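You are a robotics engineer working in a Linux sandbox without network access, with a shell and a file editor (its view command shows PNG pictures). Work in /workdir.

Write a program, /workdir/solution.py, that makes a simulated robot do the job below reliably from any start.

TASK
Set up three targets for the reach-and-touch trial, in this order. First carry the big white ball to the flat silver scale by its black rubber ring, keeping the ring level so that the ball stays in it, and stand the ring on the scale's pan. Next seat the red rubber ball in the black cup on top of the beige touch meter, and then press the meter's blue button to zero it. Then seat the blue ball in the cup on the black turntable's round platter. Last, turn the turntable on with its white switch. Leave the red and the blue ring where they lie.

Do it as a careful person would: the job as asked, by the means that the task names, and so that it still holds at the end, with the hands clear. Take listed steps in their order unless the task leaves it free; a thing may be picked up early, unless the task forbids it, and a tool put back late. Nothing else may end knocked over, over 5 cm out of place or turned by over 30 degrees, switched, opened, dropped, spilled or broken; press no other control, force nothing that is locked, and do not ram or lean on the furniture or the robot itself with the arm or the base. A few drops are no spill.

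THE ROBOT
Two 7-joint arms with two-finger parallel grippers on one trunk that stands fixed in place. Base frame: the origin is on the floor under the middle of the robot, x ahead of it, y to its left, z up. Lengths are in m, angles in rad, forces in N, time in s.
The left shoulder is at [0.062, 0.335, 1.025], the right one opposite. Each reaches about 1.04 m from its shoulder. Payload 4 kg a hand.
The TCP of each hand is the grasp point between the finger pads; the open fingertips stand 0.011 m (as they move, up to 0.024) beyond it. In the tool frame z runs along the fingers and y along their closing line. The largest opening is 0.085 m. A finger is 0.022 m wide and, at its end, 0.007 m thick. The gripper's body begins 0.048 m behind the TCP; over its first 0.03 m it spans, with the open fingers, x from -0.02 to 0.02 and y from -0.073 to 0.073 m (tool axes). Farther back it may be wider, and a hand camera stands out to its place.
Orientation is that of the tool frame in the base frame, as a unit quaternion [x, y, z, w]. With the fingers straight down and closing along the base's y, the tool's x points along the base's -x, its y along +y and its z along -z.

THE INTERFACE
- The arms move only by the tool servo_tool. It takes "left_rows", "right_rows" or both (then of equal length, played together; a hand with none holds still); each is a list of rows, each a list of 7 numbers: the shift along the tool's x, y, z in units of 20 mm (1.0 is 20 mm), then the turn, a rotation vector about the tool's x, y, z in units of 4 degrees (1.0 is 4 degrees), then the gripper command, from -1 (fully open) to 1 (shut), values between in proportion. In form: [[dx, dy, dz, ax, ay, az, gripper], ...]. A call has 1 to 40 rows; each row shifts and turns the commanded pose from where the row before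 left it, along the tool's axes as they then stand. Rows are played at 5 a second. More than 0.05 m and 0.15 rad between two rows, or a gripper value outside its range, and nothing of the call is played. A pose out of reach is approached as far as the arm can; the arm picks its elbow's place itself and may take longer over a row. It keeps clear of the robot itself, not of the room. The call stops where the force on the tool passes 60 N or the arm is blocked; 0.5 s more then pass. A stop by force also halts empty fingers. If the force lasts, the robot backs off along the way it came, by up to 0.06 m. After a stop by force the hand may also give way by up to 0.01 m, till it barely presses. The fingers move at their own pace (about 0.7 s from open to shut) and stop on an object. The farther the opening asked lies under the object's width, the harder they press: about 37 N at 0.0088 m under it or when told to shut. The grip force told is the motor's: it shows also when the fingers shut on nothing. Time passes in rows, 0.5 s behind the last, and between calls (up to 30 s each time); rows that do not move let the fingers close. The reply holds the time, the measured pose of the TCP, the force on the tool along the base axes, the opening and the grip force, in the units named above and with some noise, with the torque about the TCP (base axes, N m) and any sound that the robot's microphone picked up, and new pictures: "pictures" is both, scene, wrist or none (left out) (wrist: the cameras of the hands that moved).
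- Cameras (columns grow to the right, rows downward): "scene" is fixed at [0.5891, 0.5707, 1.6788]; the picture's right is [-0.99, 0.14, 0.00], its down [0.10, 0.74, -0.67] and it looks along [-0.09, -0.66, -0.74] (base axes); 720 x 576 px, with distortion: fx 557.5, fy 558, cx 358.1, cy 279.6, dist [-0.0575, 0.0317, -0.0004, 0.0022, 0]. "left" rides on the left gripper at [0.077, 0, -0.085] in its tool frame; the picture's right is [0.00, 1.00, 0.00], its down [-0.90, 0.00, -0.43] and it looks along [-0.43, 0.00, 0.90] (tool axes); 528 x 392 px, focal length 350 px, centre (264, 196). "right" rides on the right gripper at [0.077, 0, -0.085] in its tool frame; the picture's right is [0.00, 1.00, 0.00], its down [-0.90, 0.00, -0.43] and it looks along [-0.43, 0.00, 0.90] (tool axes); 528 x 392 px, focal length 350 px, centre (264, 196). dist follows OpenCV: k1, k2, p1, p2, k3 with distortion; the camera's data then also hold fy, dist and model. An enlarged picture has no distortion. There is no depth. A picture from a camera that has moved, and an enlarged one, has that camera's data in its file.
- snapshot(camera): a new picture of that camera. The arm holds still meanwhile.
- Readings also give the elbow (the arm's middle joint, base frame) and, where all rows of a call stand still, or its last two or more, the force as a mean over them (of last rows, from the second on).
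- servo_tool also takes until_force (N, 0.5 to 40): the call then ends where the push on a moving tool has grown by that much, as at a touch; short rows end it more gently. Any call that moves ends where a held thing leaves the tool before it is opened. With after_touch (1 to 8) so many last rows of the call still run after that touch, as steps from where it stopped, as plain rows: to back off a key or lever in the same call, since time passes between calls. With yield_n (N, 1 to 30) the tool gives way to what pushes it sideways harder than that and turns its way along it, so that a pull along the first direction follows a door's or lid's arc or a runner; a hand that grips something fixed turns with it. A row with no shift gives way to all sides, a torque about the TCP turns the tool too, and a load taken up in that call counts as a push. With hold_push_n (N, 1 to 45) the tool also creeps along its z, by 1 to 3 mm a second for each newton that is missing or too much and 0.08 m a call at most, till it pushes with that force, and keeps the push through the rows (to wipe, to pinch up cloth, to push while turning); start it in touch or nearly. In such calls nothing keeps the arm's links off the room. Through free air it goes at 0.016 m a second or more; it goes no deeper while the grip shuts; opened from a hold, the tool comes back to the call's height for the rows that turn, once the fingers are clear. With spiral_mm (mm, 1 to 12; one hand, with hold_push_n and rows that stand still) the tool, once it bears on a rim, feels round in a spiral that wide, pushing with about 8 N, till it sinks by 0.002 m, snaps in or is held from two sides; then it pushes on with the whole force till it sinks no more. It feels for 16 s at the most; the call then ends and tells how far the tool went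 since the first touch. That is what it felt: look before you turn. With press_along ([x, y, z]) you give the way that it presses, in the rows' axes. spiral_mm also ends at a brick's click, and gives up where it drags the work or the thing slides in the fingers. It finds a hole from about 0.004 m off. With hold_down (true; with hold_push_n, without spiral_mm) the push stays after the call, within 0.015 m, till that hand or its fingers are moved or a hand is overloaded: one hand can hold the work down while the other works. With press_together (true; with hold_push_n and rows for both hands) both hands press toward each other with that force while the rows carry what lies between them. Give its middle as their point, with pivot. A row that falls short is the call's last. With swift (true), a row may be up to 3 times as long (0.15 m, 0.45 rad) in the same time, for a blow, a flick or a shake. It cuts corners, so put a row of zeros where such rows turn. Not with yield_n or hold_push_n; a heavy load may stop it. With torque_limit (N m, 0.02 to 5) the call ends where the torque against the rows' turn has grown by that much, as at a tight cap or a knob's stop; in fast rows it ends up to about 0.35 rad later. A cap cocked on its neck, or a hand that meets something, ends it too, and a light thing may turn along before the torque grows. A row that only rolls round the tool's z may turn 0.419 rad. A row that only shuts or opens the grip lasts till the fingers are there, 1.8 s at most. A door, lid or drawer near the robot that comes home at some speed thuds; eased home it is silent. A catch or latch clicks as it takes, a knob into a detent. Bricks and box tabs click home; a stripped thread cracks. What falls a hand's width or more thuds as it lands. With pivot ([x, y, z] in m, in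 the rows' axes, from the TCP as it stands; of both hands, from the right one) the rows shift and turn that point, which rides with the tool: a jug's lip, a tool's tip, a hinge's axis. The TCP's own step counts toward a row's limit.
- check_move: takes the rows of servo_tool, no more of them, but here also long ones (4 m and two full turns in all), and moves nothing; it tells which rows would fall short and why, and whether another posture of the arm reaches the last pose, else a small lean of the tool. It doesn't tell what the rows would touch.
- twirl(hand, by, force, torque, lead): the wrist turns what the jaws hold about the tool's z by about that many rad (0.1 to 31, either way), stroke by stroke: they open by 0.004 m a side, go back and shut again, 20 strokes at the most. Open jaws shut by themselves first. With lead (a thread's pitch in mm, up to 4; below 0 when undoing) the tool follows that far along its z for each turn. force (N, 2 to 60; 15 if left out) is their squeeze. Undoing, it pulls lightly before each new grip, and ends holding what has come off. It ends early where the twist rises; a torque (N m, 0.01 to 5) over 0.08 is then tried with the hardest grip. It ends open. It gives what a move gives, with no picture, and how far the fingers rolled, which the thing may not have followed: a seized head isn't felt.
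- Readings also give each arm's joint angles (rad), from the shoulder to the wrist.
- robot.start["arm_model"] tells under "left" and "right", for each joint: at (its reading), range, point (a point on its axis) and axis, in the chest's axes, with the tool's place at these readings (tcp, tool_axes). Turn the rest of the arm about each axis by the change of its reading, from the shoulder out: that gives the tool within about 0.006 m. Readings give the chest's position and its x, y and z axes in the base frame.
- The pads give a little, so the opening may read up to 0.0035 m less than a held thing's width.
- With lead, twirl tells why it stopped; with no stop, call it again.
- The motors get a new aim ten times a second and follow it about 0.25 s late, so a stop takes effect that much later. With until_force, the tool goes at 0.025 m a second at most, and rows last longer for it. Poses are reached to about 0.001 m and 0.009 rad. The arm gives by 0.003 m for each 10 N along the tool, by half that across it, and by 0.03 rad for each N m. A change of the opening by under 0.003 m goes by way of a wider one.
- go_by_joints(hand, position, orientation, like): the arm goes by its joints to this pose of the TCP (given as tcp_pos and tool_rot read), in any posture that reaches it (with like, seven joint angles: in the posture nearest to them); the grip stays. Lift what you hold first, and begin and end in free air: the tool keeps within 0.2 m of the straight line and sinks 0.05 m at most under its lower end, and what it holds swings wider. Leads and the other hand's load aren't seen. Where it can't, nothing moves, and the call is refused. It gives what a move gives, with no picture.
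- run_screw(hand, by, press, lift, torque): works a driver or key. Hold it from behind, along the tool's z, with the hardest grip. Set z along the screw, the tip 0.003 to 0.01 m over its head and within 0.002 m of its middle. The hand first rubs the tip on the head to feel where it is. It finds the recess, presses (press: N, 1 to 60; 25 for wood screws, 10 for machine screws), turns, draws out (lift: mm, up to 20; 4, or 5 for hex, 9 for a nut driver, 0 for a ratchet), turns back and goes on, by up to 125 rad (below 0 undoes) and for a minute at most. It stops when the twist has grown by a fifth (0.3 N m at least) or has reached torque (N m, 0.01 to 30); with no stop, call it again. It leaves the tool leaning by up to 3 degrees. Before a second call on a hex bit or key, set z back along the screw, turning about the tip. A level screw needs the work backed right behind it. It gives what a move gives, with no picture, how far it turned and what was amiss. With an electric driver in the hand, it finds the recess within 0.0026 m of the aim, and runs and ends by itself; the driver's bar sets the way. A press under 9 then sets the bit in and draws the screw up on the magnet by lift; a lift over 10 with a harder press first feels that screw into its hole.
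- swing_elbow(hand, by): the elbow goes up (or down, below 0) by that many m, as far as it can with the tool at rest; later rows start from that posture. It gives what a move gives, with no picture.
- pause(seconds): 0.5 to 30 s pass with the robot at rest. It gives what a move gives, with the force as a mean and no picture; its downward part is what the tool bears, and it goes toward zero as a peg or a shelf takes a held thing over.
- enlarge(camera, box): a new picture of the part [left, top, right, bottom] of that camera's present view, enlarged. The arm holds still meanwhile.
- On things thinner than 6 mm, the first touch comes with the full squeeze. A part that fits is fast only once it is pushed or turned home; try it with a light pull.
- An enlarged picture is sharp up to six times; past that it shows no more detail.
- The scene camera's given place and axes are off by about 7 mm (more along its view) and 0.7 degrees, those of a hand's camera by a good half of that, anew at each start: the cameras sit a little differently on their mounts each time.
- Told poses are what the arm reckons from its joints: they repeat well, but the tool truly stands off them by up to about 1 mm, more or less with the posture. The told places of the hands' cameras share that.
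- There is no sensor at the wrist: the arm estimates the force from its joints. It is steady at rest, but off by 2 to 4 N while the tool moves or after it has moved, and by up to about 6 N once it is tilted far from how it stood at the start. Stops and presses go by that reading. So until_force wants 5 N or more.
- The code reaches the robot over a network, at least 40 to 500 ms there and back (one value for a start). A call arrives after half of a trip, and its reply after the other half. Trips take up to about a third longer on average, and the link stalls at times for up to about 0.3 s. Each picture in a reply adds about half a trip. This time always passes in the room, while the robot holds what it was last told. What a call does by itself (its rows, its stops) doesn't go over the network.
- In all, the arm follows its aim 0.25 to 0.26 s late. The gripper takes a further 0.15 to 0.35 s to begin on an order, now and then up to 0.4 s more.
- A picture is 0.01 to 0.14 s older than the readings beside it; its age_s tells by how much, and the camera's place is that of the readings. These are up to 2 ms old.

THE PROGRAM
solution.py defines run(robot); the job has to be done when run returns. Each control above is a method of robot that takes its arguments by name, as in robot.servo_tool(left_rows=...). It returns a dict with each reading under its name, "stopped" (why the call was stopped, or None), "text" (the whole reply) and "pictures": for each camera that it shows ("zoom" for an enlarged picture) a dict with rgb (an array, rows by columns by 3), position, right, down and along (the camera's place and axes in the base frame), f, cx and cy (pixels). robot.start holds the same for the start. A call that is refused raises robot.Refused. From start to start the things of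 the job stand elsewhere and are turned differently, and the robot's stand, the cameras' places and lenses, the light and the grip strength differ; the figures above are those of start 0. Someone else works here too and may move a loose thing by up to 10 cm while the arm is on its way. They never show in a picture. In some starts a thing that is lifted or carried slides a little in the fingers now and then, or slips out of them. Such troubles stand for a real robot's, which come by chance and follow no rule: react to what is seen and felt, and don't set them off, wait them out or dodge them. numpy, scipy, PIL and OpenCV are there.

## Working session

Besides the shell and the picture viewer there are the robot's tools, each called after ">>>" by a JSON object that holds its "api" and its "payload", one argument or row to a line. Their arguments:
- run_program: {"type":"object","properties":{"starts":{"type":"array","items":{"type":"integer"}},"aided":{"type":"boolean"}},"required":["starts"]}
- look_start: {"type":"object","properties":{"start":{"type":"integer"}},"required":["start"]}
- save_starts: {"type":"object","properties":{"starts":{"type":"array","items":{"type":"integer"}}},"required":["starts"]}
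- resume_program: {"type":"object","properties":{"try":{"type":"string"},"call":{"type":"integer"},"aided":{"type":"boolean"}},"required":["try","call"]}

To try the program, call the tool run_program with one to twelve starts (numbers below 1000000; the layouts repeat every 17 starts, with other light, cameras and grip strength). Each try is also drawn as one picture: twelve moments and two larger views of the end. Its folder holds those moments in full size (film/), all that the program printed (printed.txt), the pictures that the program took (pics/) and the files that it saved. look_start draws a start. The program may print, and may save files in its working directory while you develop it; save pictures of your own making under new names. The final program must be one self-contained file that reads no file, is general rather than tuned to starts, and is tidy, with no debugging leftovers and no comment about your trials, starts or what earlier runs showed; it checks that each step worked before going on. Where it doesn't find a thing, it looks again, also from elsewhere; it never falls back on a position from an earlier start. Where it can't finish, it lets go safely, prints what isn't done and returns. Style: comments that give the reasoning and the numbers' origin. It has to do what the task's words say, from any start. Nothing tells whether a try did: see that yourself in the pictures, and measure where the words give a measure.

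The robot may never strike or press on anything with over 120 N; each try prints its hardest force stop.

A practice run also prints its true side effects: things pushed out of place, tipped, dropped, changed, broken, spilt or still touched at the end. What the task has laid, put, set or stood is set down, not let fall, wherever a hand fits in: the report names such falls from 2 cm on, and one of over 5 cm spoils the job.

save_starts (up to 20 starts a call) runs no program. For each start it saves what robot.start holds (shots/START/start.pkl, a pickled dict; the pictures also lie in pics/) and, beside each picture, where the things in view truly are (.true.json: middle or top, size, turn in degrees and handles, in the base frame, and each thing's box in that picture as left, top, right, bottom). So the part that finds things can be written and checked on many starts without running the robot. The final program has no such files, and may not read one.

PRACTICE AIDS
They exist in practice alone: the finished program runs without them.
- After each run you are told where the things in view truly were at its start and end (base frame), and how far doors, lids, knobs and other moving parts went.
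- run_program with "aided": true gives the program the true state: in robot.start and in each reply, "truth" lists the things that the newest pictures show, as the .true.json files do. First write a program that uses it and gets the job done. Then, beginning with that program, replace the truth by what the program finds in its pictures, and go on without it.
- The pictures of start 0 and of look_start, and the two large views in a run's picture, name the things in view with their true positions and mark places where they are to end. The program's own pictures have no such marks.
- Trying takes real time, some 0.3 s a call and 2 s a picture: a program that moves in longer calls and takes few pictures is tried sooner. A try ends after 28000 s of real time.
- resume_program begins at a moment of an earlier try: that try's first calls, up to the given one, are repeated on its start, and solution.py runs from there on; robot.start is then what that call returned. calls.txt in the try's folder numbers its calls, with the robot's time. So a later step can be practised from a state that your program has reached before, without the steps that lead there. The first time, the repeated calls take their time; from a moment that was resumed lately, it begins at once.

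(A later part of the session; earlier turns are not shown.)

>>> {"api": "run_program", "payload": {
  "starts": [101,102,103,104,105,106,107,108,109,110,111,112],
  "aided": true
}}

```text
start 101: the program ran to its end; ended at 106 s after 54 calls; force stops 0; side effects: none; picture: runs/010_start101/film.png
truly, at the start (base frame, m): rubber ball ring middle [0.71, -0.27, 0.857], turned -90.0 degrees; bench scale pan top [0.488, -0.083, 0.868], turned -90.0 degrees; red ball middle [0.52, -0.23, 0.88], turned -90.0 degrees; touch meter seat top [0.76, -0.02, 0.917], turned -90.0 degrees; zero button middle [0.629, -0.065, 0.909], slid to -0.0 (shut 0.0, open 0.004); blue ball middle [0.48, 0.23, 0.878], turned -90.0 degrees; turntable cup top [0.775, 0.195, 0.914], turned -90.0 degrees; turntable switch middle [0.622, 0.32, 0.905], turned to -25.0 degrees (shut -25.0, open 25.0); rubber ball ring middle [0.48, 0.23, 0.857], turned -90.0 degrees; speed dial middle [0.628, 0.17, 0.91], turned to -50.0 degrees (shut -50.0, open 50.0); touch meter switch middle [0.633, 0.028, 0.91], turned to 25.0 degrees (shut -25.0, open 25.0); bench scale middle [0.47, -0.083, 0.859], turned -90.0 degrees
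truly, at the end (base frame, m): rubber ball ring middle [0.705, -0.277, 0.857], turned -90.0 degrees; bench scale pan top [0.488, -0.083, 0.868], turned -90.0 degrees; red ball middle [0.52, -0.23, 0.88], turned -90.0 degrees; touch meter seat top [0.76, -0.02, 0.917], turned -90.0 degrees; zero button middle [0.629, -0.065, 0.909], slid to -0.0 (shut 0.0, open 0.004); blue ball middle [0.48, 0.23, 0.878], turned -90.0 degrees; turntable cup top [0.775, 0.195, 0.914], turned -90.0 degrees; turntable switch middle [0.622, 0.32, 0.905], turned to -25.0 degrees (shut -25.0, open 25.0); white ball middle [0.865, -0.163, 0.9], turned 77.0 degrees; touch meter cup middle [0.76, -0.02, 0.92], slid to 0.0 (shut -0.001, open 0.006); touch meter cord middle [0.945, -0.025, 0.859]; lens cap middle [0.92, 0.055, 0.902], turned -88.0 degrees; touch meter plug middle [1.048, -0.04, 0.93], turned -90.0 degrees; camera lens middle [0.92, 0.055, 0.877], turned -88.0 degrees; touch meter switch middle [0.633, 0.028, 0.91], turned to 25.0 degrees (shut -25.0, open 25.0); touch probe middle [0.46, 0.426, 0.86], turned -90.0 degrees
truly, parts that move: zero button slides from 0 (shut) to 4 (open) mm: -0 at the start, -0 to -0 on the way, -0 at the end; turntable switch turns from -25 (shut) to 25 (open) degrees: -25 at the start, -25 to -25 on the way, -25 at the end; speed dial turns from -50 (shut) to 50 (open) degrees: -50 at the start, -50 to -50 on the way, -50 at the end; touch meter switch turns from -25 (shut) to 25 (open) degrees: 25 at the start, 25 to 25 on the way, 25 at the end; turntable platter turns from 0 (shut) to 360 (open) degrees: 0 at the start, 0 to 0 on the way, 0 at the end; touch meter cup slides from -1 (shut) to 6 (open) mm: 0 at the start, 0 to 0 on the way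, 0 at the end; reset button slides from 0 (shut) to 4 (open) mm: -0 at the start, -0 to -0 on the way, -0 at the end; bench scale tare button slides from 0 (shut) to 2 (open) mm: -0 at the start, -0 to -0 on the way, -0 at the end
Trying to stand the white ball's ring on the scale: the right hand was stopped: stopped in row 4 (right hand): the held thing left the tool; the commanded pose is now the measured one
Trying to stand the white ball's ring on the scale: the right hand was stopped: the pose is out of reach
The right hand isn't clear: the right hand was stopped: the pose is out of reach
Trying to stand the white ball's ring on the scale: the right hand was stopped: the pose is out of reach
The right hand isn't clear: the right hand was stopped: the pose is out of reach
Not done:

start 102: the program ran to its end; ended at 239 s after 106 calls; force stops 0; side effects: none; picture: runs/010_start102/film.png
truly, at the start (base frame, m): rubber ball ring middle [0.76, -0.32, 0.857], turned -90.0 degrees; bench scale pan top [0.538, -0.103, 0.868], turned -90.0 degrees; red ball middle [0.57, -0.28, 0.88], turned -90.0 degrees; touch meter seat top [0.81, -0.07, 0.917], turned -90.0 degrees; zero button middle [0.679, -0.115, 0.909], slid to -0.0 (shut 0.0, open 0.004); blue ball middle [0.53, 0.18, 0.878], turned -90.0 degrees; turntable cup top [0.825, 0.145, 0.914], turned -90.0 degrees; turntable switch middle [0.672, 0.27, 0.905], turned to -25.0 degrees (shut -25.0, open 25.0); bench scale tare button middle [0.434, -0.158, 0.869], slid to -0.0 (shut 0.0, open 0.002); bench scale middle [0.52, -0.103, 0.859], turned -90.0 degrees; rubber ball ring middle [0.57, -0.28, 0.857], turned -90.0 degrees; touch meter switch middle [0.683, -0.022, 0.91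], turned to 25.0 degrees (shut -25.0, open 25.0); rubber ball ring middle [0.53, 0.18, 0.857], turned -90.0 degrees; white ball middle [0.76, -0.32, 0.902], turned -90.0 degrees; speed dial middle [0.678, 0.12, 0.91], turned to -50.0 degrees (shut -50.0, open 50.0)
truly, at the end (base frame, m): rubber ball ring middle [0.546, -0.102, 0.875], turned -75.0 degrees; red ball middle [0.812, -0.069, 0.947], turned -76.0 degrees; touch meter seat top [0.81, -0.07, 0.917], turned -90.0 degrees; zero button middle [0.679, -0.115, 0.909], slid to -0.0 (shut 0.0, open 0.004); blue ball middle [0.794, 0.157, 0.941], turned -135.0 degrees; turntable cup top [0.791, 0.161, 0.914], turned -139.0 degrees; turntable switch middle [0.682, 0.27, 0.905], turned to 25.0 degrees (shut -25.0, open 25.0); touch probe middle [0.51, 0.406, 0.86], turned -90.0 degrees; roll timer switch middle [0.773, 0.455, 0.9], turned to -25.0 degrees (shut -25.0, open 25.0); rubber ball ring middle [0.57, -0.28, 0.857], turned -90.0 degrees; reset button middle [0.78, 0.385, 0.899], slid to -0.0 (shut 0.0, open 0.004); rubber ball ring middle [0.531, 0.182, 0.857], turned -90.0 degrees; white ball middle [0.546, -0.102, 0.92], turned -68.0 degrees; bench scale tare button middle [0.434, -0.158, 0.869], slid to -0.0 (shut 0.0, open 0.002); speed dial middle [0.678, 0.12, 0.91], turned to -50.0 degrees (shut -50.0, open 50.0)
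truly, parts that move: zero button slides from 0 (shut) to 4 (open) mm: -0 at the start, -0 to 4 on the way, -0 at the end; turntable switch turns from -25 (shut) to 25 (open) degrees: -25 at the start, -25 to 25 on the way, 25 at the end; bench scale tare button slides from 0 (shut) to 2 (open) mm: -0 at the start, -0 to -0 on the way, -0 at the end; touch meter switch turns from -25 (shut) to 25 (open) degrees: 25 at the start, 25 to 25 on the way, 25 at the end; speed dial turns from -50 (shut) to 50 (open) degrees: -50 at the start, -50 to -50 on the way, -50 at the end; turntable platter turns from 0 (shut) to 360 (open) degrees: 0 at the start, 0 to 783.6 on the way, 783.6 at the end; touch meter cup slides from -1 (shut) to 6 (open) mm: 0 at the start, 0 to 2.4 on the way, 0.8 at the end; reset button slides from 0 (shut) to 4 (open) mm: -0 at the start, -0 to -0 on the way, -0 at the end

start 103: the program ran to its end; ended at 215 s after 109 calls; force stops 0; side effects: none; picture: runs/010_start103/film.png
truly, at the start (base frame, m): rubber ball ring middle [0.71, -0.27, 0.857], turned -90.0 degrees; bench scale pan top [0.488, 0.068, 0.868], turned -90.0 degrees; red ball middle [0.52, -0.23, 0.88], turned -90.0 degrees; touch meter seat top [0.76, -0.02, 0.917], turned -90.0 degrees; zero button middle [0.629, -0.065, 0.909], slid to -0.0 (shut 0.0, open 0.004); blue ball middle [0.48, 0.23, 0.878], turned -90.0 degrees; turntable cup top [0.775, 0.195, 0.914], turned -90.0 degrees; turntable switch middle [0.622, 0.32, 0.905], turned to -25.0 degrees (shut -25.0, open 25.0); bench scale tare button middle [0.384, 0.013, 0.869], slid to -0.0 (shut 0.0, open 0.002); rubber ball ring middle [0.48, 0.23, 0.857], turned -90.0 degrees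; bench scale middle [0.47, 0.068, 0.859], turned -90.0 degrees; speed dial middle [0.628, 0.17, 0.91], turned to -50.0 degrees (shut -50.0, open 50.0)
truly, at the end (base frame, m): rubber ball ring middle [0.496, 0.069, 0.875], turned -65.0 degrees; red ball middle [0.759, -0.021, 0.947], turned -79.0 degrees; touch meter seat top [0.76, -0.02, 0.917], turned -90.0 degrees; zero button middle [0.629, -0.065, 0.909], slid to -0.0 (shut 0.0, open 0.004); blue ball middle [0.814, 0.262, 0.941], turned 32.0 degrees; turntable cup top [0.815, 0.261, 0.914], turned 28.0 degrees; turntable switch middle [0.632, 0.32, 0.905], turned to 25.0 degrees (shut -25.0, open 25.0); roll timer switch middle [0.723, 0.505, 0.9], turned to -25.0 degrees (shut -25.0, open 25.0); reset button middle [0.73, 0.435, 0.899], slid to -0.0 (shut 0.0, open 0.004); rubber ball ring middle [0.52, -0.23, 0.857], turned -90.0 degrees; rubber ball ring middle [0.48, 0.231, 0.857], turned -90.0 degrees; speed dial middle [0.628, 0.17, 0.91], turned to -50.0 degrees (shut -50.0, open 50.0); turntable platter middle [0.782, 0.243, 0.906], turned to 838.3 degrees (shut 0.0, open 360.0); white ball middle [0.496, 0.069, 0.92], turned -59.0 degrees
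truly, parts that move: zero button slides from 0 (shut) to 4 (open) mm: -0 at the start, -0 to 4 on the way, -0 at the end; turntable switch turns from -25 (shut) to 25 (open) degrees: -25 at the start, -25 to 25 on the way, 25 at the end; bench scale tare button slides from 0 (shut) to 2 (open) mm: -0 at the start, -0 to -0 on the way, -0 at the end; speed dial turns from -50 (shut) to 50 (open) degrees: -50 at the start, -50 to -50 on the way, -50 at the end; touch meter switch turns from -25 (shut) to 25 (open) degrees: 25 at the start, 25 to 25 on the way, 25 at the end; turntable platter turns from 0 (shut) to 360 (open) degrees: 0 at the start, 0 to 838.3 on the way, 838.3 at the end; touch meter cup slides from -1 (shut) to 6 (open) mm: 0 at the start, 0 to 1.6 on the way, 0.8 at the end; reset button slides from 0 (shut) to 4 (open) mm: -0 at the start, -0 to -0 on the way, -0 at the end

start 104: the program ran to its end; ended at 245 s after 108 calls; force stops 0; side effects: none; picture: runs/010_start104/film.png
truly, at the start (base frame, m): rubber ball ring middle [0.66, -0.37, 0.857], turned -90.0 degrees; bench scale pan top [0.438, -0.075, 0.868], turned -90.0 degrees; red ball middle [0.47, -0.33, 0.88], turned -90.0 degrees; touch meter seat top [0.71, -0.12, 0.917], turned -90.0 degrees; zero button middle [0.579, -0.165, 0.909], slid to -0.0 (shut 0.0, open 0.004); blue ball middle [0.43, 0.13, 0.878], turned -90.0 degrees; turntable cup top [0.725, 0.095, 0.914], turned -90.0 degrees; turntable switch middle [0.572, 0.22, 0.905], turned to -25.0 degrees (shut -25.0, open 25.0); rubber ball ring middle [0.43, 0.13, 0.857], turned -90.0 degrees; speed dial middle [0.578, 0.07, 0.91], turned to -50.0 degrees (shut -50.0, open 50.0);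 bench scale middle [0.42, -0.075, 0.859], turned -90.0 degrees; bench scale tare button middle [0.334, -0.13, 0.869], slid to -0.0 (shut 0.0, open 0.002); touch meter switch middle [0.583, -0.072, 0.91], turned to 25.0 degrees (shut -25.0, open 25.0); rubber ball ring middle [0.47, -0.33, 0.857], turned -90.0 degrees; turntable platter middle [0.725, 0.132, 0.906], turned to 0.0 degrees (shut 0.0, open 360.0)
truly, at the end (base frame, m): rubber ball ring middle [0.439, -0.076, 0.875], turned -55.0 degrees; red ball middle [0.711, -0.121, 0.947], turned -102.0 degrees; touch meter seat top [0.71, -0.12, 0.917], turned -90.0 degrees; zero button middle [0.579, -0.165, 0.909], slid to -0.0 (shut 0.0, open 0.004); blue ball middle [0.708, 0.182, 0.941], turned 139.0 degrees; turntable cup top [0.709, 0.182, 0.914], turned 111.0 degrees; turntable switch middle [0.582, 0.22, 0.905], turned to 25.0 degrees (shut -25.0, open 25.0); roll timer switch middle [0.673, 0.405, 0.9], turned to -25.0 degrees (shut -25.0, open 25.0); reset button middle [0.68, 0.335, 0.899], slid to -0.0 (shut 0.0, open 0.004); touch probe middle [0.41, 0.434, 0.86], turned -90.0 degrees; rubber ball ring middle [0.47, -0.33, 0.857], turned -90.0 degrees; turntable platter middle [0.722, 0.147, 0.906], turned to 920.7 degrees (shut 0.0, open 360.0); touch meter cup middle [0.71, -0.12, 0.919], slid to 0.0008 (shut -0.001, open 0.006); touch meter switch middle [0.583, -0.072, 0.91], turned to 25.0 degrees (shut -25.0, open 25.0); speed dial middle [0.578, 0.07, 0.91], turned to -50.0 degrees (shut -50.0, open 50.0)
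truly, parts that move: zero button slides from 0 (shut) to 4 (open) mm: -0 at the start, -0 to 4 on the way, -0 at the end; turntable switch turns from -25 (shut) to 25 (open) degrees: -25 at the start, -25 to 25 on the way, 25 at the end; speed dial turns from -50 (shut) to 50 (open) degrees: -50 at the start, -50 to -50 on the way, -50 at the end; bench scale tare button slides from 0 (shut) to 2 (open) mm: -0 at the start, -0 to -0 on the way, -0 at the end; touch meter switch turns from -25 (shut) to 25 (open) degrees: 25 at the start, 25 to 25 on the way, 25 at the end; turntable platter turns from 0 (shut) to 360 (open) degrees: 0 at the start, -0.2 to 920.7 on the way, 920.7 at the end; touch meter cup slides from -1 (shut) to 6 (open) mm: 0 at the start, 0 to 2.4 on the way, 0.8 at the end; reset button slides from 0 (shut) to 4 (open) mm: -0 at the start, -0 to -0 on the way, -0 at the end

start 105: the program ran to its end; ended at 165 s after 65 calls; force stops 0; side effects: none; picture: runs/010_start105/film.png
truly, at the start (base frame, m): rubber ball ring middle [0.66, -0.27, 0.857], turned -90.0 degrees; bench scale pan top [0.438, 0.014, 0.868], turned -90.0 degrees; red ball middle [0.47, -0.23, 0.88], turned -90.0 degrees; touch meter seat top [0.71, -0.02, 0.917], turned -90.0 degrees; zero button middle [0.579, -0.065, 0.909], slid to -0.0 (shut 0.0, open 0.004); blue ball middle [0.43, 0.23, 0.878], turned -90.0 degrees; turntable cup top [0.725, 0.195, 0.914], turned -90.0 degrees; turntable switch middle [0.572, 0.32, 0.905], turned to -25.0 degrees (shut -25.0, open 25.0); rubber ball ring middle [0.43, 0.23, 0.857], turned -90.0 degrees; speed dial middle [0.578, 0.17, 0.91], turned to -50.0 degrees (shut -50.0, open 50.0);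 bench scale middle [0.42, 0.014, 0.859], turned -90.0 degrees; bench scale tare button middle [0.334, -0.041, 0.869], slid to -0.0 (shut 0.0, open 0.002); touch meter switch middle [0.583, 0.028, 0.91], turned to 25.0 degrees (shut -25.0, open 25.0)
truly, at the end (base frame, m): rubber ball ring middle [0.66, -0.27, 0.857], turned -90.0 degrees; bench scale pan top [0.438, 0.014, 0.868], turned -90.0 degrees; red ball middle [0.47, -0.23, 0.88], turned -90.0 degrees; touch meter seat top [0.71, -0.02, 0.917], turned -90.0 degrees; zero button middle [0.579, -0.065, 0.909], slid to -0.0 (shut 0.0, open 0.004); blue ball middle [0.43, 0.23, 0.878], turned -90.0 degrees; turntable cup top [0.725, 0.195, 0.914], turned -90.0 degrees; turntable switch middle [0.572, 0.32, 0.905], turned to -25.0 degrees (shut -25.0, open 25.0); touch meter switch middle [0.583, 0.028, 0.91], turned to 25.0 degrees (shut -25.0, open 25.0); reset button middle [0.68, 0.435, 0.899], slid to -0.0 (shut 0.0, open 0.004); roll timer switch middle [0.673, 0.505, 0.9], turned to -25.0 degrees (shut -25.0, open 25.0); touch meter cup middle [0.71, -0.02, 0.92], slid to 0.0 (shut -0.001, open 0.006); speed dial middle [0.578, 0.17, 0.91], turned to -50.0 degrees (shut -50.0, open 50.0); turntable platter middle [0.725, 0.232, 0.906], turned to 0.0 degrees (shut 0.0, open 360.0); bench scale middle [0.42, 0.014, 0.859], turned -90.0 degrees; white ball middle [0.66, -0.27, 0.902], turned -90.0 degrees
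truly, parts that move: zero button slides from 0 (shut) to 4 (open) mm: -0 at the start, -0 to -0 on the way, -0 at the end; turntable switch turns from -25 (shut) to 25 (open) degrees: -25 at the start, -25 to -25 on the way, -25 at the end; speed dial turns from -50 (shut) to 50 (open) degrees: -50 at the start, -50 to -50 on the way, -50 at the end; bench scale tare button slides from 0 (shut) to 2 (open) mm: -0 at the start, -0 to -0 on the way, -0 at the end; touch meter switch turns from -25 (shut) to 25 (open) degrees: 25 at the start, 25 to 25 on the way, 25 at the end; turntable platter turns from 0 (shut) to 360 (open) degrees: 0 at the start, 0 to 0 on the way, 0 at the end; touch meter cup slides from -1 (shut) to 6 (open) mm: 0 at the start, 0 to 0 on the way, 0 at the end; roll timer switch turns from -25 (shut) to 25 (open) degrees: -25 at the start, -25 to -25 on the way, -25 at the end
Trying to stand the white ball's ring on the scale: not found anywhere: scale
Trying to stand the white ball's ring on the scale: not found anywhere: scale
Trying to stand the white ball's ring on the scale: not found anywhere: scale
Not done:

start 106: the program ran to its end; ended at 210 s after 108 calls; force stops 0; side effects: none; picture: runs/010_start106/film.png
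truly, at the start (base frame, m): rubber ball ring middle [0.71, -0.32, 0.857], turned -90.0 degrees; bench scale pan top [0.488, -0.14, 0.868], turned -90.0 degrees; red ball middle [0.52, -0.28, 0.88], turned -90.0 degrees; touch meter seat top [0.76, -0.07, 0.917], turned -90.0 degrees; zero button middle [0.629, -0.115, 0.909], slid to -0.0 (shut 0.0, open 0.004); blue ball middle [0.48, 0.18, 0.878], turned -90.0 degrees; turntable cup top [0.775, 0.145, 0.914], turned -90.0 degrees; turntable switch middle [0.622, 0.27, 0.905], turned to -25.0 degrees (shut -25.0, open 25.0); rubber ball ring middle [0.48, 0.18, 0.857], turned -90.0 degrees; speed dial middle [0.628, 0.12, 0.91], turned to -50.0 degrees (shut -50.0, open 50.0); touch meter switch middle [0.633, -0.022, 0.91], turned to 25.0 degrees (shut -25.0, open 25.0); touch probe middle [0.46, 0.369, 0.86], turned -90.0 degrees; bench scale middle [0.47, -0.14, 0.859], turned -90.0 degrees; turntable platter middle [0.775, 0.182, 0.906], turned to 0.0 degrees (shut 0.0, open 360.0)
truly, at the end (base frame, m): rubber ball ring middle [0.488, -0.137, 0.875], turned -81.0 degrees; red ball middle [0.762, -0.069, 0.947], turned -116.0 degrees; touch meter seat top [0.76, -0.07, 0.917], turned -90.0 degrees; zero button middle [0.629, -0.115, 0.909], slid to -0.0 (shut 0.0, open 0.004); blue ball middle [0.794, 0.231, 0.941], turned 68.0 degrees; turntable cup top [0.796, 0.23, 0.914], turned 63.0 degrees; turntable switch middle [0.632, 0.27, 0.905], turned to 25.0 degrees (shut -25.0, open 25.0); roll timer switch middle [0.723, 0.455, 0.9], turned to -25.0 degrees (shut -25.0, open 25.0); touch probe middle [0.46, 0.369, 0.86], turned -90.0 degrees; reset button middle [0.73, 0.385, 0.899], slid to -0.0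 (shut 0.0, open 0.004); rubber ball ring middle [0.52, -0.28, 0.857], turned -90.0 degrees; white ball middle [0.488, -0.137, 0.92], turned -89.0 degrees; rubber ball ring middle [0.48, 0.18, 0.857], turned -90.0 degrees; bench scale tare button middle [0.384, -0.195, 0.869], slid to -0.0 (shut 0.0, open 0.002); speed dial middle [0.628, 0.12, 0.91], turned to -50.0 degrees (shut -50.0, open 50.0); turntable platter middle [0.779, 0.197, 0.906], turned to 872.6 degrees (shut 0.0, open 360.0)
truly, parts that move: zero button slides from 0 (shut) to 4 (open) mm: -0 at the start, -0 to 3.6 on the way, -0 at the end; turntable switch turns from -25 (shut) to 25 (open) degrees: -25 at the start, -25 to 25 on the way, 25 at the end; speed dial turns from -50 (shut) to 50 (open) degrees: -50 at the start, -50 to -50 on the way, -50 at the end; touch meter switch turns from -25 (shut) to 25 (open) degrees: 25 at the start, 25 to 25 on the way, 25 at the end; turntable platter turns from 0 (shut) to 360 (open) degrees: 0 at the start, 0 to 872.6 on the way, 872.6 at the end; touch meter cup slides from -1 (shut) to 6 (open) mm: 0 at the start, 0 to 2.2 on the way, 0.8 at the end; reset button slides from 0 (shut) to 4 (open) mm: -0 at the start, -0 to -0 on the way, -0 at the end; roll timer switch turns from -25 (shut) to 25 (open) degrees: -25 at the start, -25 to -25 on the way, -25 at the end

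start 107: the program ran to its end; ended at 223 s after 119 calls; force stops 0; side effects: none; picture: runs/010_start107/film.png
truly, at the start (base frame, m): rubber ball ring middle [0.66, -0.27, 0.857], turned -90.0 degrees; bench scale pan top [0.438, 0.086, 0.868], turned -90.0 degrees; red ball middle [0.47, -0.23, 0.88], turned -90.0 degrees; touch meter seat top [0.71, -0.02, 0.917], turned -90.0 degrees; zero button middle [0.579, -0.065, 0.909], slid to -0.0 (shut 0.0, open 0.004); blue ball middle [0.43, 0.23, 0.878], turned -90.0 degrees; turntable cup top [0.725, 0.195, 0.914], turned -90.0 degrees; turntable switch middle [0.572, 0.32, 0.905], turned to -25.0 degrees (shut -25.0, open 25.0); bench scale tare button middle [0.334, 0.031, 0.869], slid to -0.0 (shut 0.0, open 0.002); bench scale middle [0.42, 0.086, 0.859], turned -90.0 degrees; rubber ball ring middle [0.43, 0.23, 0.857], turned -90.0 degrees; speed dial middle [0.578, 0.17, 0.91], turned to -50.0 degrees (shut -50.0, open 50.0); touch meter switch middle [0.583, 0.028, 0.91], turned to 25.0 degrees (shut -25.0, open 25.0); rubber ball ring middle [0.47, -0.23, 0.857], turned -90.0 degrees
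truly, at the end (base frame, m): rubber ball ring middle [0.437, 0.086, 0.875], turned -55.0 degrees; red ball middle [0.712, -0.019, 0.947], turned -89.0 degrees; touch meter seat top [0.71, -0.02, 0.917], turned -90.0 degrees; zero button middle [0.579, -0.065, 0.909], slid to -0.0 (shut 0.0, open 0.004); blue ball middle [0.762, 0.215, 0.941], turned 18.0 degrees; turntable cup top [0.762, 0.214, 0.914], turned -36.0 degrees; turntable switch middle [0.582, 0.32, 0.905], turned to 25.0 degrees (shut -25.0, open 25.0); reset button middle [0.68, 0.435, 0.899], slid to -0.0 (shut 0.0, open 0.004); roll timer switch middle [0.673, 0.505, 0.9], turned to -25.0 degrees (shut -25.0, open 25.0); speed dial middle [0.578, 0.17, 0.91], turned to -50.0 degrees (shut -50.0, open 50.0); turntable platter middle [0.731, 0.235, 0.906], turned to 774.3 degrees (shut 0.0, open 360.0); rubber ball ring middle [0.47, -0.23, 0.857], turned -90.0 degrees; rubber ball ring middle [0.43, 0.23, 0.857], turned -90.0 degrees; white ball middle [0.437, 0.086, 0.92], turned -53.0 degrees
truly, parts that move: zero button slides from 0 (shut) to 4 (open) mm: -0 at the start, -0 to 4 on the way, -0 at the end; turntable switch turns from -25 (shut) to 25 (open) degrees: -25 at the start, -25 to 25 on the way, 25 at the end; bench scale tare button slides from 0 (shut) to 2 (open) mm: -0 at the start, -0 to -0 on the way, -0 at the end; speed dial turns from -50 (shut) to 50 (open) degrees: -50 at the start, -50 to -50 on the way, -50 at the end; touch meter switch turns from -25 (shut) to 25 (open) degrees: 25 at the start, 25 to 25 on the way, 25 at the end; turntable platter turns from 0 (shut) to 360 (open) degrees: 0 at the start, 0 to 774.3 on the way, 774.3 at the end; touch meter cup slides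 from -1 (shut) to 6 (open) mm: 0 at the start, 0 to 2.6 on the way, 0.8 at the end; roll timer switch turns from -25 (shut) to 25 (open) degrees: -25 at the start, -25 to -25 on the way, -25 at the end

start 108: the program ran to its end; ended at 216 s after 107 calls; force stops 0; side effects: none; picture: runs/010_start108/film.png
truly, at the start (base frame, m): rubber ball ring middle [0.76, -0.27, 0.857], turned -90.0 degrees; bench scale pan top [0.538, 0.022, 0.868], turned -90.0 degrees; red ball middle [0.57, -0.23, 0.88], turned -90.0 degrees; touch meter seat top [0.81, -0.02, 0.917], turned -90.0 degrees; zero button middle [0.679, -0.065, 0.909], slid to -0.0 (shut 0.0, open 0.004); blue ball middle [0.53, 0.23, 0.878], turned -90.0 degrees; turntable cup top [0.825, 0.195, 0.914], turned -90.0 degrees; turntable switch middle [0.672, 0.32, 0.905], turned to -25.0 degrees (shut -25.0, open 25.0); rubber ball ring middle [0.53, 0.23, 0.857], turned -90.0 degrees; bench scale tare button middle [0.434, -0.033, 0.869], slid to -0.0 (shut 0.0, open 0.002); bench scale middle [0.52, 0.022, 0.859], turned -90.0 degrees
truly, at the end (base frame, m): rubber ball ring middle [0.536, 0.025, 0.875], turned -75.0 degrees; red ball middle [0.811, -0.02, 0.947], turned -78.0 degrees; touch meter seat top [0.81, -0.02, 0.917], turned -90.0 degrees; zero button middle [0.679, -0.065, 0.909], slid to -0.0 (shut 0.0, open 0.004); blue ball middle [0.854, 0.274, 0.941], turned 52.0 degrees; turntable cup top [0.854, 0.274, 0.914], turned 50.0 degrees; turntable switch middle [0.682, 0.32, 0.905], turned to 25.0 degrees (shut -25.0, open 25.0); roll timer switch middle [0.773, 0.505, 0.9], turned to -25.0 degrees (shut -25.0, open 25.0); reset button middle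 [0.78, 0.435, 0.899], slid to -0.0 (shut 0.0, open 0.004); rubber ball ring middle [0.53, 0.23, 0.857], turned -90.0 degrees; rubber ball ring middle [0.57, -0.23, 0.857], turned -90.0 degrees; speed dial middle [0.678, 0.17, 0.91], turned to -50.0 degrees (shut -50.0, open 50.0); turntable platter middle [0.83, 0.246, 0.906], turned to 859.5 degrees (shut 0.0, open 360.0)
truly, parts that move: zero button slides from 0 (shut) to 4 (open) mm: -0 at the start, -0 to 4 on the way, -0 at the end; turntable switch turns from -25 (shut) to 25 (open) degrees: -25 at the start, -25 to 25 on the way, 25 at the end; bench scale tare button slides from 0 (shut) to 2 (open) mm: -0 at the start, -0 to -0 on the way, -0 at the end; speed dial turns from -50 (shut) to 50 (open) degrees: -50 at the start, -50 to -50 on the way, -50 at the end; touch meter switch turns from -25 (shut) to 25 (open) degrees: 25 at the start, 25 to 25 on the way, 25 at the end; turntable platter turns from 0 (shut) to 360 (open) degrees: 0 at the start, 0 to 859.5 on the way, 859.5 at the end; touch meter cup slides from -1 (shut) to 6 (open) mm: 0 at the start, 0 to 2.1 on the way, 0.8 at the end; reset button slides from 0 (shut) to 4 (open) mm: -0 at the start, -0 to -0 on the way, -0 at the end

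start 109: the program ran to its end; ended at 234 s after 106 calls; force stops 0; side effects: none; picture: runs/010_start109/film.png
truly, at the start (base frame, m): rubber ball ring middle [0.71, -0.32, 0.857], turned -90.0 degrees; bench scale pan top [0.488, -0.131, 0.868], turned -90.0 degrees; red ball middle [0.52, -0.28, 0.88], turned -90.0 degrees; touch meter seat top [0.76, -0.07, 0.917], turned -90.0 degrees; zero button middle [0.629, -0.115, 0.909], slid to -0.0 (shut 0.0, open 0.004); blue ball middle [0.48, 0.18, 0.878], turned -90.0 degrees; turntable cup top [0.775, 0.145, 0.914], turned -90.0 degrees; turntable switch middle [0.622, 0.27, 0.905], turned to -25.0 degrees (shut -25.0, open 25.0); rubber ball ring middle [0.48, 0.18, 0.857], turned -90.0 degrees; speed dial middle [0.628, 0.12, 0.91], turned to -50.0 degrees (shut -50.0, open 50.0); touch probe middle [0.46, 0.378, 0.86], turned -90.0 degrees; touch meter switch middle [0.633, -0.022, 0.91], turned to 25.0 degrees (shut -25.0, open 25.0); turntable platter middle [0.775, 0.182, 0.906], turned to 0.0 degrees (shut 0.0, open 360.0); bench scale middle [0.47, -0.131, 0.859], turned -90.0 degrees; reset button middle [0.73, 0.385, 0.899], slid to -0.0 (shut 0.0, open 0.004)
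truly, at the end (base frame, m): rubber ball ring middle [0.486, -0.136, 0.875], turned -80.0 degrees; red ball middle [0.761, -0.07, 0.947], turned -106.0 degrees; touch meter seat top [0.76, -0.07, 0.917], turned -90.0 degrees; zero button middle [0.629, -0.115, 0.909], slid to -0.0 (shut 0.0, open 0.004); blue ball middle [0.731, 0.201, 0.941], turned 170.0 degrees; turntable cup top [0.732, 0.201, 0.914], turned 165.0 degrees; turntable switch middle [0.632, 0.27, 0.905], turned to 25.0 degrees (shut -25.0, open 25.0); touch probe middle [0.46, 0.378, 0.86], turned -90.0 degrees; roll timer switch middle [0.723, 0.455, 0.9], turned to -25.0 degrees (shut -25.0, open 25.0); reset button middle [0.73, 0.385, 0.899], slid to -0.0 (shut 0.0, open 0.004); rubber ball ring middle [0.52, -0.28, 0.857], turned -90.0 degrees; white ball middle [0.486, -0.136, 0.92], turned -74.0 degrees; rubber ball ring middle [0.48, 0.18, 0.857], turned -90.0 degrees; speed dial middle [0.628, 0.12, 0.91], turned to -50.0 degrees (shut -50.0, open 50.0); turntable platter middle [0.768, 0.192, 0.906], turned to 975.1 degrees (shut 0.0, open 360.0); bench scale tare button middle [0.384, -0.186, 0.869], slid to -0.0 (shut 0.0, open 0.002)
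truly, parts that move: zero button slides from 0 (shut) to 4 (open) mm: -0 at the start, -0 to 4 on the way, -0 at the end; turntable switch turns from -25 (shut) to 25 (open) degrees: -25 at the start, -25 to 25 on the way, 25 at the end; speed dial turns from -50 (shut) to 50 (open) degrees: -50 at the start, -50 to -50 on the way, -50 at the end; touch meter switch turns from -25 (shut) to 25 (open) degrees: 25 at the start, 25 to 25 on the way, 25 at the end; turntable platter turns from 0 (shut) to 360 (open) degrees: 0 at the start, 0 to 975.1 on the way, 975.1 at the end; reset button slides from 0 (shut) to 4 (open) mm: -0 at the start, -0 to -0 on the way, -0 at the end; touch meter cup slides from -1 (shut) to 6 (open) mm: 0 at the start, 0 to 2.2 on the way, 0.8 at the end; roll timer switch turns from -25 (shut) to 25 (open) degrees: -25 at the start, -25 to -25 on the way, -25 at the end

start 110: the program ran to its end; ended at 218 s after 109 calls; force stops 0; side effects: none; picture: runs/010_start110/film.png
truly, at the start (base frame, m): rubber ball ring middle [0.71, -0.32, 0.857], turned -90.0 degrees; bench scale pan top [0.488, 0.008, 0.868], turned -90.0 degrees; red ball middle [0.52, -0.28, 0.88], turned -90.0 degrees; touch meter seat top [0.76, -0.07, 0.917], turned -90.0 degrees; zero button middle [0.629, -0.115, 0.909], slid to -0.0 (shut 0.0, open 0.004); blue ball middle [0.48, 0.18, 0.878], turned -90.0 degrees; turntable cup top [0.775, 0.145, 0.914], turned -90.0 degrees; turntable switch middle [0.622, 0.27, 0.905], turned to -25.0 degrees (shut -25.0, open 25.0); rubber ball ring middle [0.48, 0.18, 0.857], turned -90.0 degrees; speed dial middle [0.628, 0.12, 0.91], turned to -50.0 degrees (shut -50.0, open 50.0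); bench scale middle [0.47, 0.008, 0.859], turned -90.0 degrees; bench scale tare button middle [0.384, -0.047, 0.869], slid to -0.0 (shut 0.0, open 0.002); touch meter switch middle [0.633, -0.022, 0.91], turned to 25.0 degrees (shut -25.0, open 25.0); turntable platter middle [0.775, 0.182, 0.906], turned to 0.0 degrees (shut 0.0, open 360.0)
truly, at the end (base frame, m): rubber ball ring middle [0.496, 0.015, 0.875], turned -65.0 degrees; red ball middle [0.761, -0.07, 0.947], turned -76.0 degrees; touch meter seat top [0.76, -0.07, 0.917], turned -90.0 degrees; zero button middle [0.629, -0.115, 0.909], slid to -0.0 (shut 0.0, open 0.004); blue ball middle [0.801, 0.228, 0.941], turned 60.0 degrees; turntable cup top [0.802, 0.226, 0.914], turned 54.0 degrees; turntable switch middle [0.632, 0.27, 0.905], turned to 25.0 degrees (shut -25.0, open 25.0); roll timer switch middle [0.723, 0.455, 0.9], turned to -25.0 degrees (shut -25.0, open 25.0); reset button middle [0.73, 0.385, 0.899], slid to -0.0 (shut 0.0, open 0.004); touch probe middle [0.46, 0.517, 0.86], turned -90.0 degrees; rubber ball ring middle [0.52, -0.28, 0.857], turned -90.0 degrees; rubber ball ring middle [0.481, 0.185, 0.857], turned -89.0 degrees; speed dial middle [0.628, 0.12, 0.91], turned to -50.0 degrees (shut -50.0, open 50.0); turntable platter middle [0.78, 0.196, 0.906], turned to 863.9 degrees (shut 0.0, open 360.0)
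truly, parts that move: zero button slides from 0 (shut) to 4 (open) mm: -0 at the start, -0 to 4 on the way, -0 at the end; turntable switch turns from -25 (shut) to 25 (open) degrees: -25 at the start, -25 to 25 on the way, 25 at the end; speed dial turns from -50 (shut) to 50 (open) degrees: -50 at the start, -50 to -50 on the way, -50 at the end; bench scale tare button slides from 0 (shut) to 2 (open) mm: -0 at the start, -0 to -0 on the way, -0 at the end; touch meter switch turns from -25 (shut) to 25 (open) degrees: 25 at the start, 25 to 25 on the way, 25 at the end; turntable platter turns from 0 (shut) to 360 (open) degrees: 0 at the start, -0.1 to 863.9 on the way, 863.9 at the end; touch meter cup slides from -1 (shut) to 6 (open) mm: 0 at the start, 0 to 2.6 on the way, 0.8 at the end; roll timer switch turns from -25 (shut) to 25 (open) degrees: -25 at the start, -25 to -25 on the way, -25 at the end

start 111: the program ran to its end; ended at 218 s after 119 calls; force stops 0; side effects: none; picture: runs/010_start111/film.png
truly, at the start (base frame, m): rubber ball ring middle [0.66, -0.27, 0.857], turned -90.0 degrees; bench scale pan top [0.438, 0.056, 0.868], turned -90.0 degrees; red ball middle [0.47, -0.23, 0.88], turned -90.0 degrees; touch meter seat top [0.71, -0.02, 0.917], turned -90.0 degrees; zero button middle [0.579, -0.065, 0.909], slid to -0.0 (shut 0.0, open 0.004); blue ball middle [0.43, 0.23, 0.878], turned -90.0 degrees; turntable cup top [0.725, 0.195, 0.914], turned -90.0 degrees; turntable switch middle [0.572, 0.32, 0.905], turned to -25.0 degrees (shut -25.0, open 25.0); rubber ball ring middle [0.43, 0.23, 0.857], turned -90.0 degrees; bench scale middle [0.42, 0.056, 0.859], turned -90.0 degrees; bench scale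 tare button middle [0.334, 0.001, 0.869], slid to -0.0 (shut 0.0, open 0.002); speed dial middle [0.578, 0.17, 0.91], turned to -50.0 degrees (shut -50.0, open 50.0); touch meter switch middle [0.583, 0.028, 0.91], turned to 25.0 degrees (shut -25.0, open 25.0)
truly, at the end (base frame, m): rubber ball ring middle [0.436, 0.052, 0.875], turned -56.0 degrees; red ball middle [0.711, -0.021, 0.947], turned -89.0 degrees; touch meter seat top [0.71, -0.02, 0.917], turned -90.0 degrees; zero button middle [0.579, -0.065, 0.909], slid to -0.0 (shut 0.0, open 0.004); blue ball middle [0.741, 0.198, 0.941], turned -17.0 degrees; turntable cup top [0.741, 0.198, 0.914], turned -70.0 degrees; turntable switch middle [0.582, 0.32, 0.905], turned to 25.0 degrees (shut -25.0, open 25.0); reset button middle [0.68, 0.435, 0.899], slid to -0.0 (shut 0.0, open 0.004); roll timer switch middle [0.673, 0.505, 0.9], turned to -25.0 degrees (shut -25.0, open 25.0); touch probe middle [0.41, 0.565, 0.86], turned -90.0 degrees; speed dial middle [0.578, 0.17, 0.91], turned to -50.0 degrees (shut -50.0, open 50.0); turntable platter middle [0.728, 0.233, 0.906], turned to 740.5 degrees (shut 0.0, open 360.0); rubber ball ring middle [0.47, -0.23, 0.857], turned -90.0 degrees; rubber ball ring middle [0.43, 0.23, 0.857], turned -90.0 degrees
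truly, parts that move: zero button slides from 0 (shut) to 4 (open) mm: -0 at the start, -0 to 3.7 on the way, -0 at the end; turntable switch turns from -25 (shut) to 25 (open) degrees: -25 at the start, -25 to 25 on the way, 25 at the end; bench scale tare button slides from 0 (shut) to 2 (open) mm: -0 at the start, -0 to -0 on the way, -0 at the end; speed dial turns from -50 (shut) to 50 (open) degrees: -50 at the start, -50 to -50 on the way, -50 at the end; touch meter switch turns from -25 (shut) to 25 (open) degrees: 25 at the start, 25 to 25 on the way, 25 at the end; turntable platter turns from 0 (shut) to 360 (open) degrees: 0 at the start, 0 to 740.5 on the way, 740.5 at the end; touch meter cup slides from -1 (shut) to 6 (open) mm: 0 at the start, 0 to 1.6 on the way, 0.8 at the end; roll timer switch turns from -25 (shut) to 25 (open) degrees: -25 at the start, -25 to -25 on the way, -25 at the end

start 112: the program ran to its end; ended at 197 s after 106 calls; force stops 0; side effects: none; picture: runs/010_start112/film.png
truly, at the start (base frame, m): rubber ball ring middle [0.76, -0.32, 0.857], turned -90.0 degrees; bench scale pan top [0.538, -0.095, 0.868], turned -90.0 degrees; red ball middle [0.57, -0.28, 0.88], turned -90.0 degrees; touch meter seat top [0.81, -0.07, 0.917], turned -90.0 degrees; zero button middle [0.679, -0.115, 0.909], slid to -0.0 (shut 0.0, open 0.004); blue ball middle [0.53, 0.18, 0.878], turned -90.0 degrees; turntable cup top [0.825, 0.145, 0.914], turned -90.0 degrees; turntable switch middle [0.672, 0.27, 0.905], turned to -25.0 degrees (shut -25.0, open 25.0); rubber ball ring middle [0.53, 0.18, 0.857], turned -90.0 degrees; speed dial middle [0.678, 0.12, 0.91], turned to -50.0 degrees (shut -50.0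, open 50.0); touch probe middle [0.51, 0.414, 0.86], turned -90.0 degrees; touch meter switch middle [0.683, -0.022, 0.91], turned to 25.0 degrees (shut -25.0, open 25.0); bench scale middle [0.52, -0.095, 0.859], turned -90.0 degrees; bench scale tare button middle [0.434, -0.15, 0.869], slid to -0.0 (shut 0.0, open 0.002)
truly, at the end (base frame, m): rubber ball ring middle [0.539, -0.093, 0.875], turned -75.0 degrees; red ball middle [0.812, -0.069, 0.947], turned -76.0 degrees; touch meter seat top [0.81, -0.07, 0.917], turned -90.0 degrees; zero button middle [0.679, -0.115, 0.909], slid to -0.0 (shut 0.0, open 0.004); blue ball middle [0.866, 0.172, 0.941], turned -22.0 degrees; turntable cup top [0.866, 0.171, 0.914], turned -25.0 degrees; turntable switch middle [0.682, 0.27, 0.905], turned to 25.0 degrees (shut -25.0, open 25.0); touch probe middle [0.51, 0.414, 0.86], turned -90.0 degrees; roll timer switch middle [0.773, 0.455, 0.9], turned to -25.0 degrees (shut -25.0, open 25.0); rubber ball ring middle [0.57, -0.28, 0.857], turned -90.0 degrees; reset button middle [0.78, 0.385, 0.899], slid to -0.0 (shut 0.0, open 0.004); rubber ball ring middle [0.53, 0.18, 0.857], turned -90.0 degrees; white ball middle [0.539, -0.093, 0.92], turned -67.0 degrees; bench scale tare button middle [0.434, -0.15, 0.869], slid to -0.0 (shut 0.0, open 0.002); speed dial middle [0.678, 0.12, 0.91], turned to -50.0 degrees (shut -50.0, open 50.0)
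truly, parts that move: zero button slides from 0 (shut) to 4 (open) mm: -0 at the start, -0 to 4 on the way, -0 at the end; turntable switch turns from -25 (shut) to 25 (open) degrees: -25 at the start, -25 to 25 on the way, 25 at the end; speed dial turns from -50 (shut) to 50 (open) degrees: -50 at the start, -50 to -50 on the way, -50 at the end; touch meter switch turns from -25 (shut) to 25 (open) degrees: 25 at the start, 25 to 25 on the way, 25 at the end; bench scale tare button slides from 0 (shut) to 2 (open) mm: -0 at the start, -0 to -0 on the way, -0 at the end; turntable platter turns from 0 (shut) to 360 (open) degrees: 0 at the start, 0 to 585.5 on the way, 585.5 at the end; touch meter cup slides from -1 (shut) to 6 (open) mm: 0 at the start, 0 to 2.1 on the way, 0.8 at the end; reset button slides from 0 (shut) to 4 (open) mm: -0 at the start, -0 to -0 on the way, -0 at the end
```

```bash
cd /workdir && sed 's/ q\[.*//' runs/010_start101/log.txt | cut -c1-170 | sed -n 18,130p; ls runs/010_start101/pics/*.png | xargs -n1 basename | tr '\n' ' '; grep SCALE runs/010_start105/log.txt | head -12;  ls runs/010_start105/pics/*.png | xargs -n1 basename | tr '\n' ' '
```

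```text
SCALE (np.float32(0.7648641), array([ 0.4681, -0.0823,  0.868 ]), np.float64(0.0))
ROOM 0.004166666666666667 [ 0.4793 -0.101   0.8847] 70.0 0.4883883701392537
ROOM 0.0 [ 0.6987 -0.2865  0.8667] 54.99999999999999 1.0
  14 servo r t41.2 p[0.684, -0.2486, 1.0903] w0.0853 g0.2 F[-0.5, -1.2, 0.2]
  15 go_by r t48.6 p[0.668, -0.3313, 1.0899] w0.0853 g0.0 F[1.4, 0.7, 0.3]
  16 servo r t50.4 p[0.6675, -0.3289, 0.9363] w0.0853 g0.0 F[1.5, 0.4, -0.1]
  17 snapshot right
CAL [ 0.7098 -0.27    0.9019] [ 0.0008 -0.0001 -0.0015  0.0008 -0.0002 -0.    ]
  18 check_move right
CHECK every row is in reach
  19 servo r t52.3 p[0.6771, -0.3189, 0.8714] w0.0853 g0.2 F[1.1, 0.1, 0.4]
  20 servo r t55.1 p[0.6767, -0.3192, 0.8649] w0.0853 g0.6 F[0.6, -0.1, 1.7]
     > stopped in row 11 (right hand): the force on the tool changed by as much as was asked; the commanded pose now lies on the row's line, as far along as the tool g
LEVEL 0.00019298925318766806
  21 servo r t55.9 p[0.6757, -0.3175, 0.869] w0.0853 g0.1 F[1.0, 1.4, 0.3]
  22 snapshot right
CAL [ 0.7097 -0.2699  0.9018] [ 0.001   0.0001 -0.0021  0.0011 -0.001   0.0004]
  23 servo r t57.8 p[0.6982, -0.2872, 0.867] w0.0853 g0.1 F[1.3, 0.3, -0.2]
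  24 servo r t58.6 p[0.6986, -0.2864, 0.8671] w0.0853 g0.0 F[0.2, 0.7, 0.3]
  25 servo r t60.5 p[0.6991, -0.2861, 0.8673] w0.0745 g10.6 F[0.2, -0.1, 2.6]
      truth white ball [ 0.71  -0.27   0.902] -> [ 0.713 -0.267  0.905]
RING 0.006 [0.0008 0.0001 0.0004] 0.0745 10.6
  26 servo r t61.8 p[0.6983, -0.2854, 0.8873] w0.0745 g10.6 F[0.8, 1.3, -0.5]
      truth white ball [ 0.713 -0.267  0.905] -> [ 0.712 -0.266  0.924]
ROOM 0.004166666666666667 [ 0.4793 -0.101   0.8847] 70.0 0.4883883701392537
CARRY z 0.9297070107468124
  27 servo r t67.7 p[0.6981, -0.2859, 0.9286] w0.0704 g0.1 F[0.9, 0.7, -1.3]
     > stopped in row 4 (right hand): the held thing left the tool; the commanded pose is now the measured one
      truth white ball [ 0.712 -0.266  0.924] -> [ 0.865 -0.163  0.9  ]
Trying to stand the white ball's ring on the scale: the right hand was stopped: stopped in row 4 (right hand): the held thing left the tool; the commanded pose is now the
  28 servo l t68.4 p[0.3829, 0.0661, 1.1561] w0.0853 g0.1 F[-2.3, -0.5, -0.2]
  29 servo r t69.6 p[0.6981, -0.2858, 0.9285] w0.0853 g0.0 F[1.2, 0.4, -0.8]
  30 servo r t71.1 p[0.6747, -0.3195, 0.9494] w0.0853 g0.1 F[0.7, 1.0, 0.2]
  31 servo r t72.7 p[0.6747, -0.3196, 1.0902] w0.0853 g0.0 F[1.4, 1.1, -1.0]
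  32 servo r t73.5 p[0.6747, -0.319, 1.0896] w0.0853 g0.1 F[1.1, 0.5, 0.8]
  33 go_by r t78.3 p[0.6765, -0.273, 1.09] w0.0853 g0.0 F[0.9, 1.1, -0.2]
  34 servo r t79.0 p[0.677, -0.2731, 1.072] w0.0853 g0.0 F[0.6, 0.3, 1.0]
  35 snapshot right
  36 servo r t80.1 p[0.6769, -0.2732, 1.0896] w0.0853 g0.1 F[0.9, -0.2, 0.7]
  37 go_by r t82.5 p[0.6815, -0.2864, 1.0898] w0.0853 g0.1 F[0.8, 0.8, 0.6]
  38 servo r t83.2 p[0.6805, -0.2872, 1.0722] w0.0853 g0.1 F[1.0, 0.2, 1.0]
  39 snapshot right
  40 go_by l t88.4 p[0.6471, 0.1499, 1.2201] w0.0853 g0.1 F[-0.7, 0.6, -0.6]
  41 snapshot left
  42 servo r t89.4 p[0.6812, -0.2868, 1.0897] w0.0853 g0.2 F[1.1, -0.6, 1.4]
  43 go_by r t92.4 p[0.6271, -0.2001, 1.2201] w0.0853 g0.1 F[0.4, 0.4, 0.5]
  44 snapshot right
  45 go_by l t96.0 p[0.5498, 0.4501, 1.1498] w0.0853 g0.0 F[-0.6, -0.3, 0.6]
  46 go_by r t98.2 p[0.8022, -0.1776, 1.0893] w0.0853 g0.1 F[1.2, -0.6, 0.4]
  47 servo r t99.0 p[0.8025, -0.1765, 1.0655] w0.0853 g0.1 F[-0.2, 0.6, 1.5]
  48 snapshot right
  49 servo r t101.5 p[0.8293, -0.1505, 1.0153] w0.0853 g0.1 F[0.5, -0.6, 0.4]
     > right hand out of reach, approached as far as the arm can: row 7 (row 7: joint 4 at its end (1 is at the shoulder); short by 0.011 m and 0.122 rad)
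Trying to stand the white ball's ring on the scale: the right hand was stopped: the pose is out of reach
  50 servo l t102.3 p[0.5501, 0.4501, 1.1496] w0.0853 g0.0 F[-1.6, 0.2, 0.9]
  51 servo r t103.3 p[0.8271, -0.1505, 1.0269] w0.0853 g0.1 F[-1.4, -0.4, 0.5]
     > right hand out of reach, approached as far as the arm can: row 1 (row 1: joint 4 at its end (1 is at the shoulder); short by 0.013 m and 0.0 rad)
The right hand isn't clear: the right hand was stopped: the pose is out of reach
  52 servo r t104.3 p[0.8255, -0.1518, 1.0366] w0.0853 g0.0 F[0.1, -0.1, 1.0]
     > right hand out of reach, approached as far as the arm can: row 1 (row 1: joint 4 at its end (1 is at the shoulder); short by 0.011 m and 0.0 rad)
Trying to stand the white ball's ring on the scale: the right hand was stopped: the pose is out of reach
  53 servo l t105.1 p[0.5501, 0.4501, 1.1497] w0.0853 g0.1 F[-1.5, 0.1, 0.4]
  54 servo r t106.2 p[0.8239, -0.1516, 1.0448] w0.0853 g0.0 F[-1.4, -1.4, -0.3]
     > right hand out of reach, approached as far as the arm can: row 1 (row 1: joint 4 at its end (1 is at the shoulder); short by 0.019 m and 0.0 rad)
The right hand isn't clear: the right hand was stopped: the pose is out of reach
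Not done: stand the white ball's ring on the scale; seat the red ball on the meter; zero the meter; seat the blue ball on the turntable; switch the turntable on
000_left.png 000_right.png 000_scene.png 003_left.png 006_right.png 008_right.png 012_right.png 014_right.png 017_left.png 023_right.png 029_right.png 046_right.png 050_right.png 054_left.png 057_right.png 062_right.png SCALE (0.7, None, None)
SCALE (0.7, None, None)
SCALE (0.7, None, None)
SCALE (np.float32(0.83326674), array([0.4162, 0.0122, 0.868 ]), np.float64(0.0))
SCALE (0.7, None, None)
SCALE (0.7, None, None)
SCALE (0.7, None, None)
SCALE (0.7, None, None)
SCALE (0.7, None, None)
SCALE (0.7, None, None)
SCALE (0.7, None, None)
SCALE (0.7, None, None)
000_left.png 000_right.png 000_scene.png 003_left.png 006_right.png 008_right.png 012_left.png 015_right.png 018_left.png 020_right.png 023_left.png 025_right.png 032_left.png 035_right.png 037_right.png 041_left.png 044_right.png 047_left.png 049_right.png 052_left.png 055_right.png 062_left.png 064_right.png 067_right.png 071_left.png 073_right.png 076_left.png 078_right.png 081_left.png 083_right.png 
```

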